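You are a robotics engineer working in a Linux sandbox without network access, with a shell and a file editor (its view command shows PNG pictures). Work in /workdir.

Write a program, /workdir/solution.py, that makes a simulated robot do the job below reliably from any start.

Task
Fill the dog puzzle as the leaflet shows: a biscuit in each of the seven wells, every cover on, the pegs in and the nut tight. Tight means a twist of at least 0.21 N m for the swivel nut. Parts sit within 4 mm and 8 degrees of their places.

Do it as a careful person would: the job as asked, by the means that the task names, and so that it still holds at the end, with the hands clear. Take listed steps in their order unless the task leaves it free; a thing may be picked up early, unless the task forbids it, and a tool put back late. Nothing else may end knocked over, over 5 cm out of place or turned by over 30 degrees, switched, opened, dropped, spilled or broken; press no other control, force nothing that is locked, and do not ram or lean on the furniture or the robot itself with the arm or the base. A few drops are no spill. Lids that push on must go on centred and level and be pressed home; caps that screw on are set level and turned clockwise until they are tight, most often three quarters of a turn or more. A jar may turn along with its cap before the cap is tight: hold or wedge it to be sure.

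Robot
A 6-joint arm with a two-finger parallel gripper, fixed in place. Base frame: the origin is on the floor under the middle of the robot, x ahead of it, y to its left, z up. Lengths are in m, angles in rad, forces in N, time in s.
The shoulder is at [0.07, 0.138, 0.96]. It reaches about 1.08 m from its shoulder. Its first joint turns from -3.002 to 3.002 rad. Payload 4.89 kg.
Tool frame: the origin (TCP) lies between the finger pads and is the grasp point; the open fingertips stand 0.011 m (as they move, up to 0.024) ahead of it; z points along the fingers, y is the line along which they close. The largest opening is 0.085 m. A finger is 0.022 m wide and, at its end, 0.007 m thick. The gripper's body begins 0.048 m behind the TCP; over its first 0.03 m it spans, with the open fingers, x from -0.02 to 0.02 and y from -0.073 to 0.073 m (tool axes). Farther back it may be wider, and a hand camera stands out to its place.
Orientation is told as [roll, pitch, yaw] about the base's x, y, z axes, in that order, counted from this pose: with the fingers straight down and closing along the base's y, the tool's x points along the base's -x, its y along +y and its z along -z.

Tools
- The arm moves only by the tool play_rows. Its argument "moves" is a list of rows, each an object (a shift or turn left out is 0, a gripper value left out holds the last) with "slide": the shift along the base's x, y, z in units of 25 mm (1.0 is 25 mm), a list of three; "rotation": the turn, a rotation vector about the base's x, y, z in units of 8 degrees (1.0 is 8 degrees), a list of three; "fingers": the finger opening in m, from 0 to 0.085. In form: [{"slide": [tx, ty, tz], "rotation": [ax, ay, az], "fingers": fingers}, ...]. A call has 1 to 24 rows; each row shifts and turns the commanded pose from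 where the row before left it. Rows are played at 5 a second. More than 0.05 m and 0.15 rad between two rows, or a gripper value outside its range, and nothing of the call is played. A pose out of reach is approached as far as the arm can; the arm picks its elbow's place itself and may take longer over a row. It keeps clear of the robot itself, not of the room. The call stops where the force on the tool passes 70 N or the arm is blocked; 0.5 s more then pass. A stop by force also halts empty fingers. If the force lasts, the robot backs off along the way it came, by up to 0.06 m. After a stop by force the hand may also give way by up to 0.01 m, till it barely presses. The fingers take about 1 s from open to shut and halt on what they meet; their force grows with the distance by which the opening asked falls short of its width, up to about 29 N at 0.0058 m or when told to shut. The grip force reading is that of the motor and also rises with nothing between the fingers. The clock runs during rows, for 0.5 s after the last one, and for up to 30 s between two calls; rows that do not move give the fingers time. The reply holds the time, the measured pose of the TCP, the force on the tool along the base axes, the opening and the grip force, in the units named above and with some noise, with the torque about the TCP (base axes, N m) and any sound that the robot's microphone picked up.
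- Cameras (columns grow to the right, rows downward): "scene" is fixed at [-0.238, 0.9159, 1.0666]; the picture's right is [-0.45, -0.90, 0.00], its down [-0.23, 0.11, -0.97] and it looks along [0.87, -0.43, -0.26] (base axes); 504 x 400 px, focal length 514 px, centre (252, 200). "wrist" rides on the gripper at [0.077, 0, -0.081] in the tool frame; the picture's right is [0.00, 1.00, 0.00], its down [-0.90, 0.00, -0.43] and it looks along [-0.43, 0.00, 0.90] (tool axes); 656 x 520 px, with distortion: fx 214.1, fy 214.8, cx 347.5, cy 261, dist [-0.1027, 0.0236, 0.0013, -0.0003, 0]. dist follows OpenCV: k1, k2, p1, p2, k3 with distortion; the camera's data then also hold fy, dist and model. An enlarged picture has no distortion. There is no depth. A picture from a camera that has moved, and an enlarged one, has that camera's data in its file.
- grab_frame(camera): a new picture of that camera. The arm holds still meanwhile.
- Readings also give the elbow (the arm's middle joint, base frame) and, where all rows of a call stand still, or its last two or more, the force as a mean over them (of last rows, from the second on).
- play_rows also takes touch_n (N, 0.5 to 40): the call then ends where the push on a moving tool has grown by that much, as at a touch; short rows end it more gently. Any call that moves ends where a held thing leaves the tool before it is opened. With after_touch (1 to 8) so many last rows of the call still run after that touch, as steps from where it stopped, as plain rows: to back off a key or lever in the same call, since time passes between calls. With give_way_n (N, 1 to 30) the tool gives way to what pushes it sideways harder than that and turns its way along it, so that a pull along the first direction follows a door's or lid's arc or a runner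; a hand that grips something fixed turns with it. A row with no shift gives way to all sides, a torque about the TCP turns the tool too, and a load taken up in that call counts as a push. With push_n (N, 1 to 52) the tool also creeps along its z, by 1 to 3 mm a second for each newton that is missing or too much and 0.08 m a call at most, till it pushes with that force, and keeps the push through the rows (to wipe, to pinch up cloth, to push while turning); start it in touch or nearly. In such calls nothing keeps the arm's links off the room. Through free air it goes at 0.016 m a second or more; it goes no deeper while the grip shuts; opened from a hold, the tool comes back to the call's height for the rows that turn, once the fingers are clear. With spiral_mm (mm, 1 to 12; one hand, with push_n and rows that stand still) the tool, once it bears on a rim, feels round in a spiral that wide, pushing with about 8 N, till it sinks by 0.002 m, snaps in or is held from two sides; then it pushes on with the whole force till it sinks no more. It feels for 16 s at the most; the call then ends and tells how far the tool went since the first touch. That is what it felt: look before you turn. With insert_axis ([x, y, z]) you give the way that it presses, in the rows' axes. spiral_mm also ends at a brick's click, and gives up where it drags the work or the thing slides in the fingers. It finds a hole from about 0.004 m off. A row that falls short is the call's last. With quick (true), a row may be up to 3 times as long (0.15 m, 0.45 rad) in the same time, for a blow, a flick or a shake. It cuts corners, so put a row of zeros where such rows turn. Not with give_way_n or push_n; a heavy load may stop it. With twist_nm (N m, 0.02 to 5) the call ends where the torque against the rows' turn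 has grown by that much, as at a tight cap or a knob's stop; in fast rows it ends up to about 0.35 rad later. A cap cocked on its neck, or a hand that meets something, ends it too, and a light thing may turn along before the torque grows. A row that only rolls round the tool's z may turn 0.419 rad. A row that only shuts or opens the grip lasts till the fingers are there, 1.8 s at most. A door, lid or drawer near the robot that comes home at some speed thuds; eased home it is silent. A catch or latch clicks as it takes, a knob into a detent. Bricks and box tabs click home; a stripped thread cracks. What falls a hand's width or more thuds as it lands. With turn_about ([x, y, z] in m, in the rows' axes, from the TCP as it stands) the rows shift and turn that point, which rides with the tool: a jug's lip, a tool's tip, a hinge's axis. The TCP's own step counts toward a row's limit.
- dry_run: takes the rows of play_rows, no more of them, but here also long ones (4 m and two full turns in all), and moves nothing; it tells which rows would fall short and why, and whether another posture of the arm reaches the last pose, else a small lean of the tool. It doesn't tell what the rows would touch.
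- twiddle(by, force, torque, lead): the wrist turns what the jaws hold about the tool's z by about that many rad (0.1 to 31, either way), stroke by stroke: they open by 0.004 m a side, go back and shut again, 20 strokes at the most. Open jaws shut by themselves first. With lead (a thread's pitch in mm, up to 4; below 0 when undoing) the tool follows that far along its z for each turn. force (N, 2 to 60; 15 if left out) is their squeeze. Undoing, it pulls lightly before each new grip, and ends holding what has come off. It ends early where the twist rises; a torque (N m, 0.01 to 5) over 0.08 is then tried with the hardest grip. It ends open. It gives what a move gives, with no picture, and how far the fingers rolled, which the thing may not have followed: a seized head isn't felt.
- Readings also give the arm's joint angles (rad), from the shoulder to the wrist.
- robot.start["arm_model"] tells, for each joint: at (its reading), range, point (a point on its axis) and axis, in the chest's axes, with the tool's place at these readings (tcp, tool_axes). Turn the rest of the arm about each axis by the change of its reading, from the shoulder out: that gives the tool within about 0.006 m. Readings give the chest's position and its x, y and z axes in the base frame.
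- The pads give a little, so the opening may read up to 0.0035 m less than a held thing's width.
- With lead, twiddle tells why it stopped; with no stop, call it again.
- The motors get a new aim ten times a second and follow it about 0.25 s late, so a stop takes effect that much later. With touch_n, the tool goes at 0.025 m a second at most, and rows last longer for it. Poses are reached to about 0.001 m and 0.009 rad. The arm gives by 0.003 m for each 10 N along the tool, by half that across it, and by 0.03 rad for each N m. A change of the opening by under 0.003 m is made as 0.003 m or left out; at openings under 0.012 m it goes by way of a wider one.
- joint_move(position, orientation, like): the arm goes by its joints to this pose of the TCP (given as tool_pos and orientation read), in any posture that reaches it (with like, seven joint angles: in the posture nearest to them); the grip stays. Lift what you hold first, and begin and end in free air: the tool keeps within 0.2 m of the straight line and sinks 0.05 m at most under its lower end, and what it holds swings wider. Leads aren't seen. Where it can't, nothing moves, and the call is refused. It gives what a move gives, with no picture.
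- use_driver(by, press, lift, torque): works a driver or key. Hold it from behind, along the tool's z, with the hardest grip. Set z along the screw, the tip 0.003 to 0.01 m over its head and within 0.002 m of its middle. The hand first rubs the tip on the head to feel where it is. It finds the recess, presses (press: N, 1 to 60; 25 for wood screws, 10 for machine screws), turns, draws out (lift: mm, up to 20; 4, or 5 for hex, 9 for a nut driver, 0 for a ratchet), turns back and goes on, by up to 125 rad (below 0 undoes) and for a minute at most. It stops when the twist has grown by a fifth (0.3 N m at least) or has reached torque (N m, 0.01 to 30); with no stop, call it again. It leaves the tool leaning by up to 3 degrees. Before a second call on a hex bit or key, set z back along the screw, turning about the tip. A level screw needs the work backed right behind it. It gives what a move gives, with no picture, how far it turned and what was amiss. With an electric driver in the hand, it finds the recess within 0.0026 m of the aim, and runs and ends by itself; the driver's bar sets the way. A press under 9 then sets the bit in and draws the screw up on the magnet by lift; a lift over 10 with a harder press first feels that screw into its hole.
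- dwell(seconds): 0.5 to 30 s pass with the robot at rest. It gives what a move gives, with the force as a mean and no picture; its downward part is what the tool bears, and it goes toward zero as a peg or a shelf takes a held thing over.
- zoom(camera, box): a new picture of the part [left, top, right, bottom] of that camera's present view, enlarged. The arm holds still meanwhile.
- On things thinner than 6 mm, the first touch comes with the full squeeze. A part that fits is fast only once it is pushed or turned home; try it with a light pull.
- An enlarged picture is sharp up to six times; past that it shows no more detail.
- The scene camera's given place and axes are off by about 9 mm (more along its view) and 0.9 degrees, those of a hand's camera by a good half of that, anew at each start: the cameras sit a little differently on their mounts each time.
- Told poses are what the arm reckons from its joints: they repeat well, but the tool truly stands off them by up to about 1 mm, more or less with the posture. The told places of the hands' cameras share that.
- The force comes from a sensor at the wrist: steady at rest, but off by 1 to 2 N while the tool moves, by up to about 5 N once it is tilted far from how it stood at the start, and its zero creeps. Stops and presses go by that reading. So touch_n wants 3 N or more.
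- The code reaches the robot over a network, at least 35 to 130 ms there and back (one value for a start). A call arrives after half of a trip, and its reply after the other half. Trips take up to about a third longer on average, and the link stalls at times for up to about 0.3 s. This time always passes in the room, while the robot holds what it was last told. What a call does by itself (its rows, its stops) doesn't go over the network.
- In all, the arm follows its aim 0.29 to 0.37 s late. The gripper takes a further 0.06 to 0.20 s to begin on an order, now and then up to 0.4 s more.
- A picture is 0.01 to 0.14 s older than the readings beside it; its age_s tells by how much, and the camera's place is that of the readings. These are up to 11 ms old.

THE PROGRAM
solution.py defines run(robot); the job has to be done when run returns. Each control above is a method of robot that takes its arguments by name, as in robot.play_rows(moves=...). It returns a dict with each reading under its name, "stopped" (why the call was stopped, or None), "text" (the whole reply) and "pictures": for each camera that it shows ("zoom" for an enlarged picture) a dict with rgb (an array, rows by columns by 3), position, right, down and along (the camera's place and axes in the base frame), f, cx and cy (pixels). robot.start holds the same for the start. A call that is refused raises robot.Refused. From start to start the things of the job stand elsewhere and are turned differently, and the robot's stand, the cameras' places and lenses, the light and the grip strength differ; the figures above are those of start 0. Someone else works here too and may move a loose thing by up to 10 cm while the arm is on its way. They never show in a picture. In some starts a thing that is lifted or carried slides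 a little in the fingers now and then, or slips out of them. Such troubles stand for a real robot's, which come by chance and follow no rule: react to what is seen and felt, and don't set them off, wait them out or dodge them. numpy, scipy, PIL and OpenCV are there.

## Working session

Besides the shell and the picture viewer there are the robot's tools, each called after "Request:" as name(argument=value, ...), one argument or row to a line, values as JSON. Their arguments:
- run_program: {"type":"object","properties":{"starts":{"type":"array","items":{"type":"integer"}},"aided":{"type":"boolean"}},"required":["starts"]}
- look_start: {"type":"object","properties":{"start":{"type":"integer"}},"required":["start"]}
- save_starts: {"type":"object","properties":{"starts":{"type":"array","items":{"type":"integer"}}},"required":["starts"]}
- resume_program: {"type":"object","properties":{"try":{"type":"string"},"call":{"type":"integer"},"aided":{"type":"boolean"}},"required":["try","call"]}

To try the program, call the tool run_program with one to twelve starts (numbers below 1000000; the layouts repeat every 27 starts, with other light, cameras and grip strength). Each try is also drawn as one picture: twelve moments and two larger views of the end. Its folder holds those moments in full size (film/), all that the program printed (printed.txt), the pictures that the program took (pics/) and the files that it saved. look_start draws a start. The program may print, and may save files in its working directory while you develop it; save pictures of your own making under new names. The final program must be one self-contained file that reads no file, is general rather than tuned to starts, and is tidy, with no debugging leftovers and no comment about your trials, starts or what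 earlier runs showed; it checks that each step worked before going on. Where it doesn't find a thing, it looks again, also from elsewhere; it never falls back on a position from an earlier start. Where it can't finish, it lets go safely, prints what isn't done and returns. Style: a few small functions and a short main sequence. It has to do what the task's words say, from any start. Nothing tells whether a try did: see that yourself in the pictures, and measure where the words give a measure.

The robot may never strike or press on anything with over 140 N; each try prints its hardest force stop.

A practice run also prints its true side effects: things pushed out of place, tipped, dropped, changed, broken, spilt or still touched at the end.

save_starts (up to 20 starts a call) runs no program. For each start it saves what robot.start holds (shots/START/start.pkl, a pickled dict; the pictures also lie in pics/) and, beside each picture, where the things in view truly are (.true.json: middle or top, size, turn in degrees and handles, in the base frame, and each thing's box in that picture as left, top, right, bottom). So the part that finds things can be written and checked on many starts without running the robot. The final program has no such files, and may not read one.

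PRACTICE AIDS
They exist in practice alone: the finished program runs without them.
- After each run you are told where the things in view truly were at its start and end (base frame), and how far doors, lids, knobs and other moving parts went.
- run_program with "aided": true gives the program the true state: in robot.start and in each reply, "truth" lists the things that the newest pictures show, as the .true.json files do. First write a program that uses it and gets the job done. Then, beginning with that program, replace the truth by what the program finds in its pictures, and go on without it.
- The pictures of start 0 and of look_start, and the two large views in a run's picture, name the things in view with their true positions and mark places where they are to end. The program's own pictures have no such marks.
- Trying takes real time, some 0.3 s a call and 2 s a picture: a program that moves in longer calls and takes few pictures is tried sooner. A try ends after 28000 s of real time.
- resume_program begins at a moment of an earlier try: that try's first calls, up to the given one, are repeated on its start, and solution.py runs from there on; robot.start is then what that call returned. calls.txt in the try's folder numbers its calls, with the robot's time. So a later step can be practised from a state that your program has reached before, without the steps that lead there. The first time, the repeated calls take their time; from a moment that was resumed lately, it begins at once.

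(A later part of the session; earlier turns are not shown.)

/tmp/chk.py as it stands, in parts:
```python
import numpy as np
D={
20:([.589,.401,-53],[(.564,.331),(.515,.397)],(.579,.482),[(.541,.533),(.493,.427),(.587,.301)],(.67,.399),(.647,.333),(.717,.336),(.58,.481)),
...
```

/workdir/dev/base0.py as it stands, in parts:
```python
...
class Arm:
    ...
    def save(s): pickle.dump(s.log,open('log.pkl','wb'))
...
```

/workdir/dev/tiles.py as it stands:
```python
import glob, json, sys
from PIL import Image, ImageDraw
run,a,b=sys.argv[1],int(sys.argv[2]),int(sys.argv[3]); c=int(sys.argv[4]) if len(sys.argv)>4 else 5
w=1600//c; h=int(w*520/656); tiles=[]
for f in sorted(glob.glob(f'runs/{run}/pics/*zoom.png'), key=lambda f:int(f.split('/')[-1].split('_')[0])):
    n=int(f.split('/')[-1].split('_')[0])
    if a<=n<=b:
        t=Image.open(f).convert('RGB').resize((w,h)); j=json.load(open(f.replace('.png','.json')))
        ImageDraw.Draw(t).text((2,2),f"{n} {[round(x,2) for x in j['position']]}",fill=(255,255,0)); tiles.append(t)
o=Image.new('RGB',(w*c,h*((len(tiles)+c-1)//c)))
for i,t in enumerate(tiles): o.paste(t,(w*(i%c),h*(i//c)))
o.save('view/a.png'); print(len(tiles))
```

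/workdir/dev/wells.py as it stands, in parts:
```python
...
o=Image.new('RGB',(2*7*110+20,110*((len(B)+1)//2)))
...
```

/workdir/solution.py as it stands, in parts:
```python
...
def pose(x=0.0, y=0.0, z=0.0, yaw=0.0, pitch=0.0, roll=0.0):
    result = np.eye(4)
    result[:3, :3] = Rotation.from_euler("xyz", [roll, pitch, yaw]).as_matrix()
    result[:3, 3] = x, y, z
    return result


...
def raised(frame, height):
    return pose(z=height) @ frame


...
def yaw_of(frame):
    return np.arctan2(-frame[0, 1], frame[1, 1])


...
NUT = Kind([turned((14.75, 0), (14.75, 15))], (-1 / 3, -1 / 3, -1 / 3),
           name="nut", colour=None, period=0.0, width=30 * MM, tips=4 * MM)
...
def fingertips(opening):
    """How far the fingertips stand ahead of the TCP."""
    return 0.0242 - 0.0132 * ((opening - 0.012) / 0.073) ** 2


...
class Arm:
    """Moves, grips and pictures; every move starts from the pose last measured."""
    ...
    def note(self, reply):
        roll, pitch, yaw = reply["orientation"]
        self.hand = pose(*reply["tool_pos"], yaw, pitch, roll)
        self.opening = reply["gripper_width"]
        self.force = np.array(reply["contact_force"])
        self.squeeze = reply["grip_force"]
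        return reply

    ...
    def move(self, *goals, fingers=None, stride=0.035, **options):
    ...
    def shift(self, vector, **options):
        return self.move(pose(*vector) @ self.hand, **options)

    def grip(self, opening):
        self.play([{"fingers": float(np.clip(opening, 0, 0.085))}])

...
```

```bash
cd /workdir && python3 - <<'EOF'
import re
t=open('/tmp/chk.py').read()
new='''D={
101:([.589,.402,-54],[(.564,.332),(.515,.398)],(.581,.482),[(.542,.533),(.493,.428),(.587,.302)],(.671,.4),(.648,.334),(.717,.337),(.58,.482)),
215:([.594,.489,-46],[(.521,.476),(.578,.417)],(.575,.567),[(.603,.389),(.53,.613),(.495,.503)],(.674,.497),(.66,.429),(.729,.44),(.575,.567)),
333:([.392,.519,48],[(.411,.448),(.466,.508)],(.317,.494),[(.491,.537),(.387,.42),(.274,.446)],(.378,.599),(.448,.59),(.43,.658),(.316,.494)),
448:([.452,.507,-43],[(.439,.433),(.379,.49)],(.429,.584),[(.467,.407),(.352,.516),(.382,.628)],(.532,.519),(.52,.45),(.589,.465),(.428,.584)),
562:([.581,.436,-40],[(.51,.415),(.573,.363)],(.553,.512),[(.481,.439),(.504,.553),(.602,.339)],(.66,.453),(.653,.384),(.72,.404),(.553,.512)),
677:([.564,.449,-131],[(.544,.52),(.49,.459)],(.64,.476),[(.466,.431),(.682,.524),(.569,.549)],(.579,.37),(.51,.378),(.528,.311),(.64,.476)),
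791:([.606,.531,-36],[(.602,.456),(.537,.505)],(.574,.605),[(.523,.643),(.507,.528),(.633,.435)],(.684,.553),(.681,.483),(.748,.506),(.574,.604)),
906:([.465,.588,-33],[(.466,.513),(.397,.558)],(.428,.66),[(.374,.695),(.498,.493),(.366,.579)],(.542,.615),(.544,.546),(.608,.573),(.428,.66)),
1020:([.404,.524,39],[(.475,.501),(.41,.451)],(.324,.513),[(.504,.525),(.381,.427),(.274,.473)],(.403,.605),(.47,.584),(.464,.654),(.324,.512)),
1137:([.494,.584,-136],[(.481,.657),(.422,.601)],(.572,.603),[(.618,.647),(.508,.683),(.394,.575)],(.502,.503),(.434,.518),(.446,.45),(.572,.603)),
1252:([.559,.523,51],[(.582,.453),(.633,.517)],(.485,.494),[(.559,.423),(.657,.546),(.444,.444)],(.54,.602),(.61,.596),(.589,.663),(.484,.493)),
1369:([.556,.477,132],[(.574,.549),(.629,.487)],(.573,.398),[(.616,.351),(.549,.576),(.654,.46)],(.475,.471),(.491,.538),(.422,.528),(.573,.398))}
'''
exec('import numpy as np\n'+new+t[t.index('W=['):])
EOF
sed -i 's/<0.1:/<0.135:/; s/rad>120/rad>100/' dev/wells.py; python3 dev/wells.py 029; cp view/a.png view/b.png
for s in 101 215 333 448 562 677 791 906 1020 1137 1252 1369; do echo -n "$s twiddles: "; grep -c twiddle runs/029_start$s/calls.txt; done
python3 dev/tiles.py 029_start677 204 262 6; cp view/a.png view/c.png; python3 dev/tiles.py 029_start791 198 255 6
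python3 -c "
from PIL import Image
a,b=Image.open('view/c.png'),Image.open('view/a.png'); o=Image.new('RGB',(a.width,a.height+b.height+20)); o.paste(a,(0,0)); o.paste(b,(0,a.height+20)); o.save('view/a.png')"; cmp solution.py runs/029_start101/solution.py && echo same
```

```text
101 largest offset mm 2.0
215 largest offset mm 1.4
333 largest offset mm 1.7
448 largest offset mm 1.5
562 largest offset mm 1.3
677 largest offset mm 1.1
791 largest offset mm 2.1
906 largest offset mm 1.8
1020 largest offset mm 2.3
1137 largest offset mm 1.5
1252 largest offset mm 1.6
1369 largest offset mm 1.5
101 twiddles: 4
215 twiddles: 4
333 twiddles: 4
448 twiddles: 4
562 twiddles: 4
677 twiddles: 4
791 twiddles: 4
906 twiddles: 4
1020 twiddles: 4
1137 twiddles: 4
1252 twiddles: 4
1369 twiddles: 4
13
10
same
```

View /workdir/view/b.png

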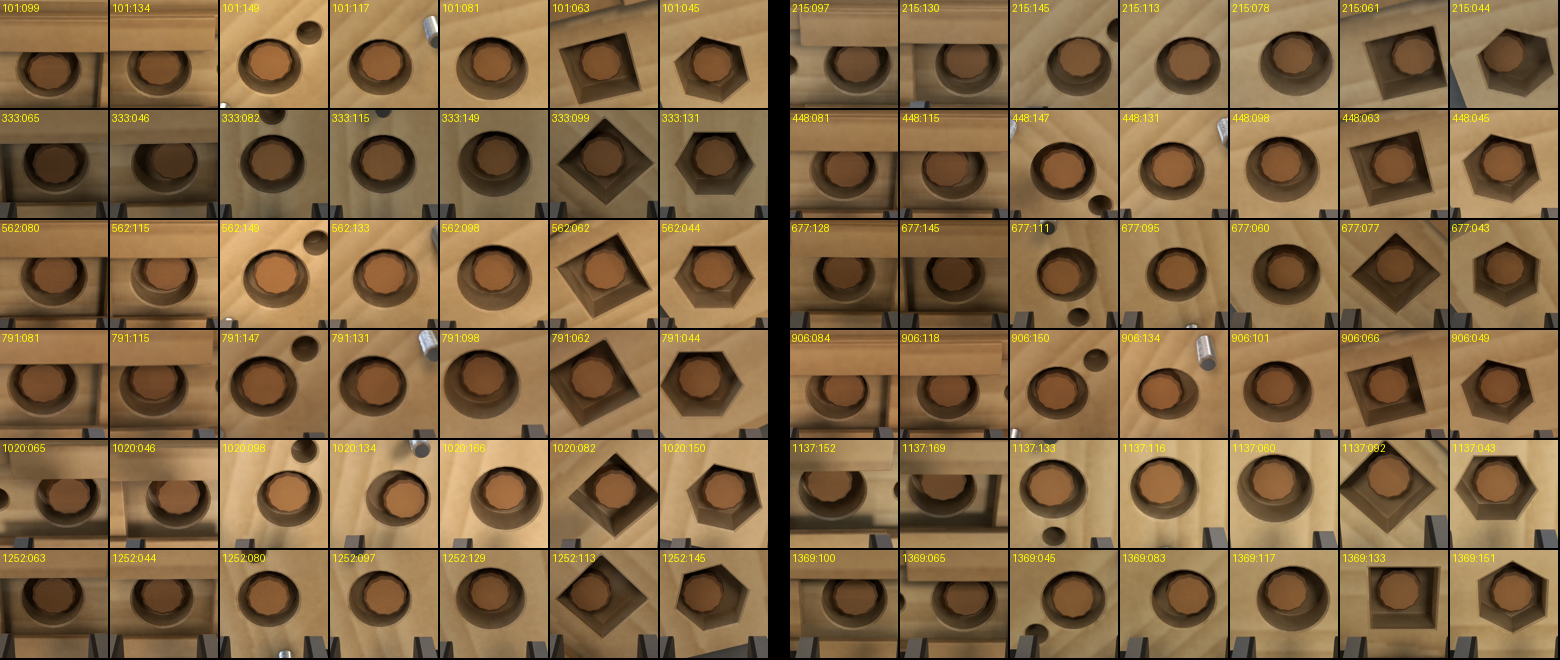

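View /workdir/view/a.png

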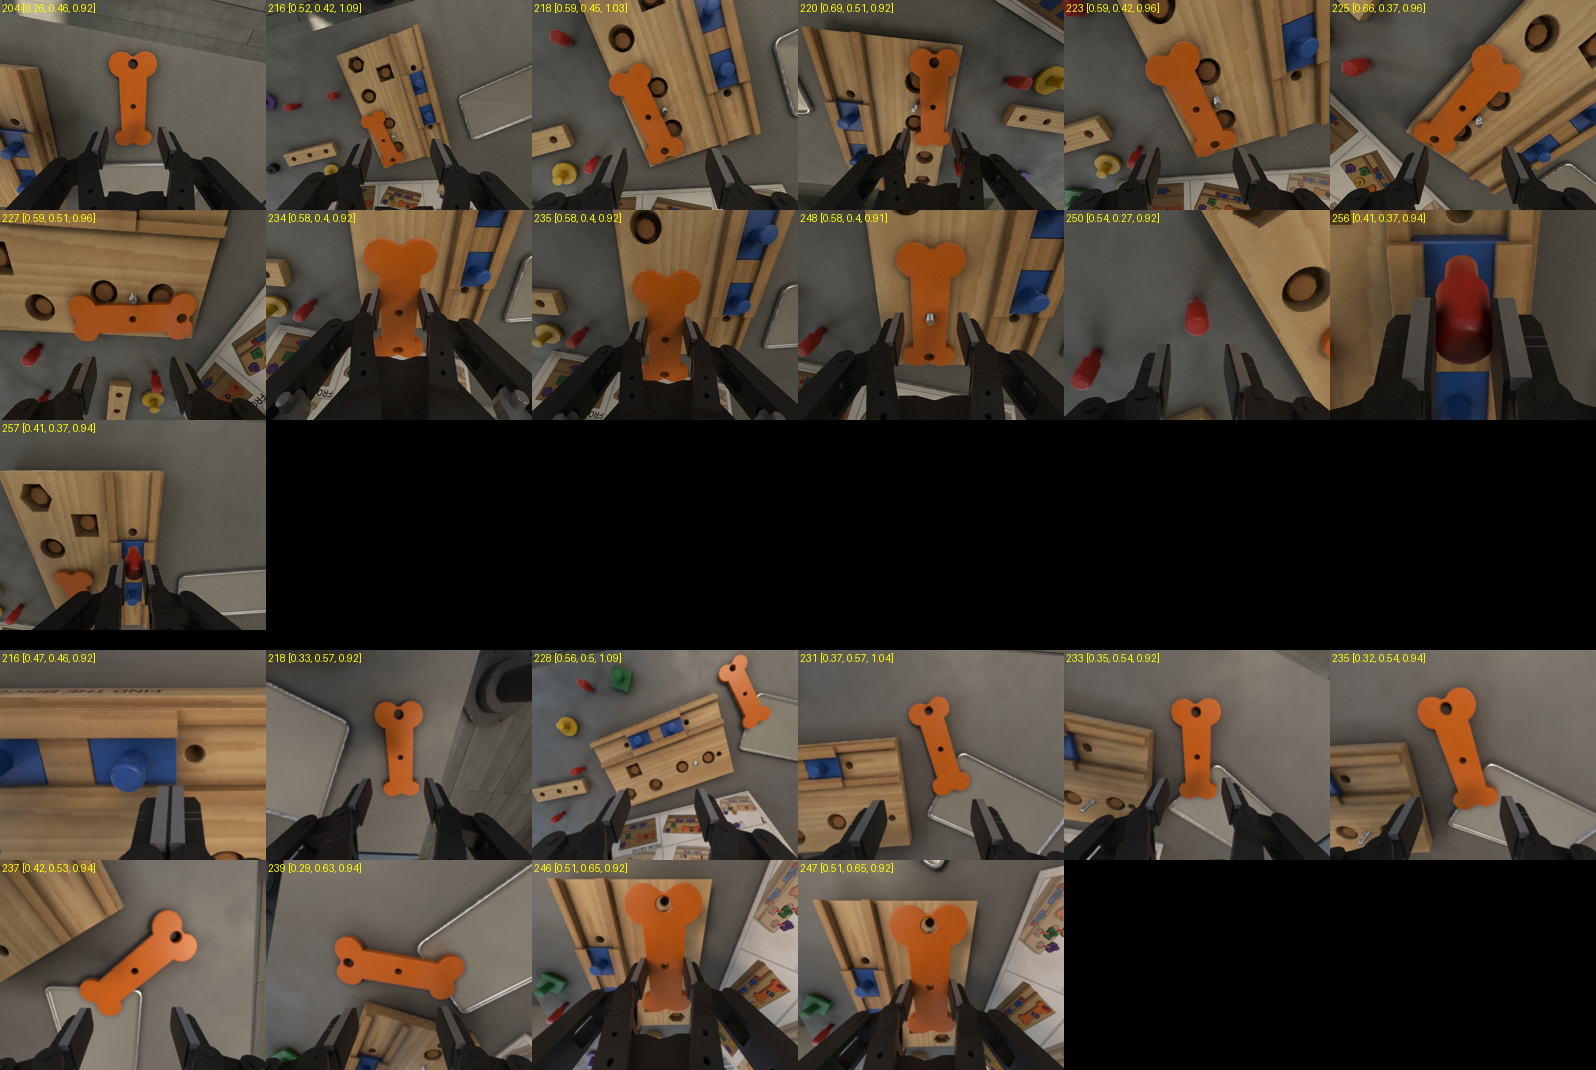

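```bash
cd /workdir && cmp solution.py final_v2.py && tail -2 runs/029_start101/calls.txt && cat final_v2.py > solution.py && cat >> solution.py <<'EOF'


def run(robot):
    arm = Arm.__new__(Arm)
    arm.robot = robot
    arm.note(robot.start)
    arm.roll = lambda hand: yaw_of(hand)
    yaw = yaw_of(arm.hand)
    at = pose(0.5803, 0.4820, 0.777 + NUT.tips + fingertips(NUT.width), yaw)
    arm.move(raised(at, 0.08), fingers=0.044)
    arm.move(raised(at, 0.08))
    print("down:", arm.move(at, touch_n=4, stride=0.004))
    arm.grip(0)
    zero = robot.dwell(seconds=1)
    print("gripped", zero["gripper_width"], zero["ft_torque"])
    for n in range(14):
        reply = robot.play_rows(moves=[{"rotation": [0, 0, -0.1]}, {}, {}])
        twist = reply["ft_torque"][2] - zero["ft_torque"][2]
        print(f"hand turned {np.degrees(reply['orientation'][2] - zero['orientation'][2]):.2f} deg, twist {twist:.3f} N m")
        if abs(twist) > 0.24:
            break
    arm.note(reply)
    arm.grip(0.044)
    arm.shift([0, 0, 0.1])
EOF
```

```text
349 734.6 s play_rows
350 736.6 s play_rows
```

Request:
resume_program(
  try="029_start101",
  call=350,
)

```text
start 101: the program ran to its end; ended at 755 s after 10 calls; force stops 0; side effects: none; picture: runs/030_start101/film.png
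truly, at the start (base frame, m): dog puzzle board middle [0.589, 0.401, 0.765], turned -54.0 degrees; dog biscuit middle [0.252, 0.716, 0.749], turned -27.0 degrees; dog biscuit middle [0.289, 0.676, 0.749], turned -7.0 degrees; dog biscuit middle [0.326, 0.637, 0.749], turned 13.0 degrees; dog biscuit middle [0.362, 0.597, 0.749], turned 33.0 degrees; dog biscuit middle [0.309, 0.732, 0.749], turned 53.0 degrees; dog biscuit middle [0.346, 0.692, 0.749], turned 73.0 degrees; dog biscuit middle [0.383, 0.653, 0.749], turned 93.0 degrees; puzzle slider middle [0.36, 0.342, 0.755], turned -11.0 degrees; puzzle slider middle [0.739, 0.058, 0.755], turned 175.0 degrees; swivel bone middle [0.262, 0.481, 0.745], turned 97.0 degrees; locking peg middle [0.914, 0.235, 0.762], turned 157.0 degrees; locking peg middle [0.679, -0.02, 0.762], turned -45.0 degrees; locking peg middle [0.647, 0.141, 0.762], turned -47.0 degrees; round lid middle [0.74, -0.048, 0.757], turned -43.0 degrees; square lid middle [0.533, 0.206, 0.757], turned -127.0 degrees
truly, at the end (base frame, m): dog puzzle board middle [0.589, 0.402, 0.765], turned -54.0 degrees; puzzle slider middle [0.564, 0.332, 0.782], turned -54.0 degrees; puzzle slider middle [0.515, 0.398, 0.782], turned -54.0 degrees; swivel bone middle [0.581, 0.482, 0.772], turned -54.0 degrees; locking peg middle [0.542, 0.533, 0.781], turned -167.0 degrees; locking peg middle [0.493, 0.428, 0.771], turned -83.0 degrees; locking peg middle [0.587, 0.302, 0.771], turned -101.0 degrees; round lid middle [0.671, 0.4, 0.778], turned -7.0 degrees; square lid middle [0.648, 0.334, 0.778], turned -143.0 degrees; hexagonal lid middle [0.717, 0.337, 0.778], turned -173.0 degrees; swivel nut middle [0.58, 0.482, 0.785], turned 9.0 degrees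; puzzle leaflet middle [0.772, 0.658, 0.873], turned -38.0 degrees; small baking sheet middle [0.327, 0.675, 0.744], turned -47.0 degrees; peg holder middle [0.819, 0.228, 0.749], turned -45.0 degrees
down: None
gripped 0.0292 [-0.39, -0.29, 0.09]
hand turned -0.17 deg, twist 0.090 N m
hand turned -0.80 deg, twist 0.220 N m
hand turned -1.38 deg, twist 0.260 N m
```

```bash
cd /workdir && cp final_v2.py solution.py && cmp solution.py runs/029_start1369/solution.py && cmp solution.py runs/028_start20/solution.py && echo "identical to the file of the last 24 tries" && grep -c "^def run" solution.py && tail -12 solution.py && cat runs/028_start*/printed.txt runs/029_start*/printed.txt | sed 's/^[a-z ]*[0-9]*: //' | sort | uniq -c
```

```text
identical to the file of the last 24 tries
1

def run(robot):
    arm, handler = Arm(robot), None
    try:
        handler = Handler(arm, survey(arm))
        work(handler)
    except (Failure, Setback, robot.Refused) as trouble:
        print(f"Stopped: {trouble}")
    if handler:
        withdraw(handler)
    left = [slot.name for slot in (in_order(handler.scene) if handler else SLOTS)]
    print(f"Not done: {', '.join(left)}." if left else "The puzzle is filled and closed.")
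     24 The puzzle is filled and closed.
      2 the bone slipped out of the fingers
      4 the fingers did not close on the biscuit
      1 the fingers did not close on the nut
      1 the fingers met something on their way down
      1 the hexagonal lid slipped out of the fingers
      1 the nut is not where it was
      3 the peg slipped out of the fingers
      1 the square lid slipped out of the fingers
      1 what looked like a nut does not have its shape
```

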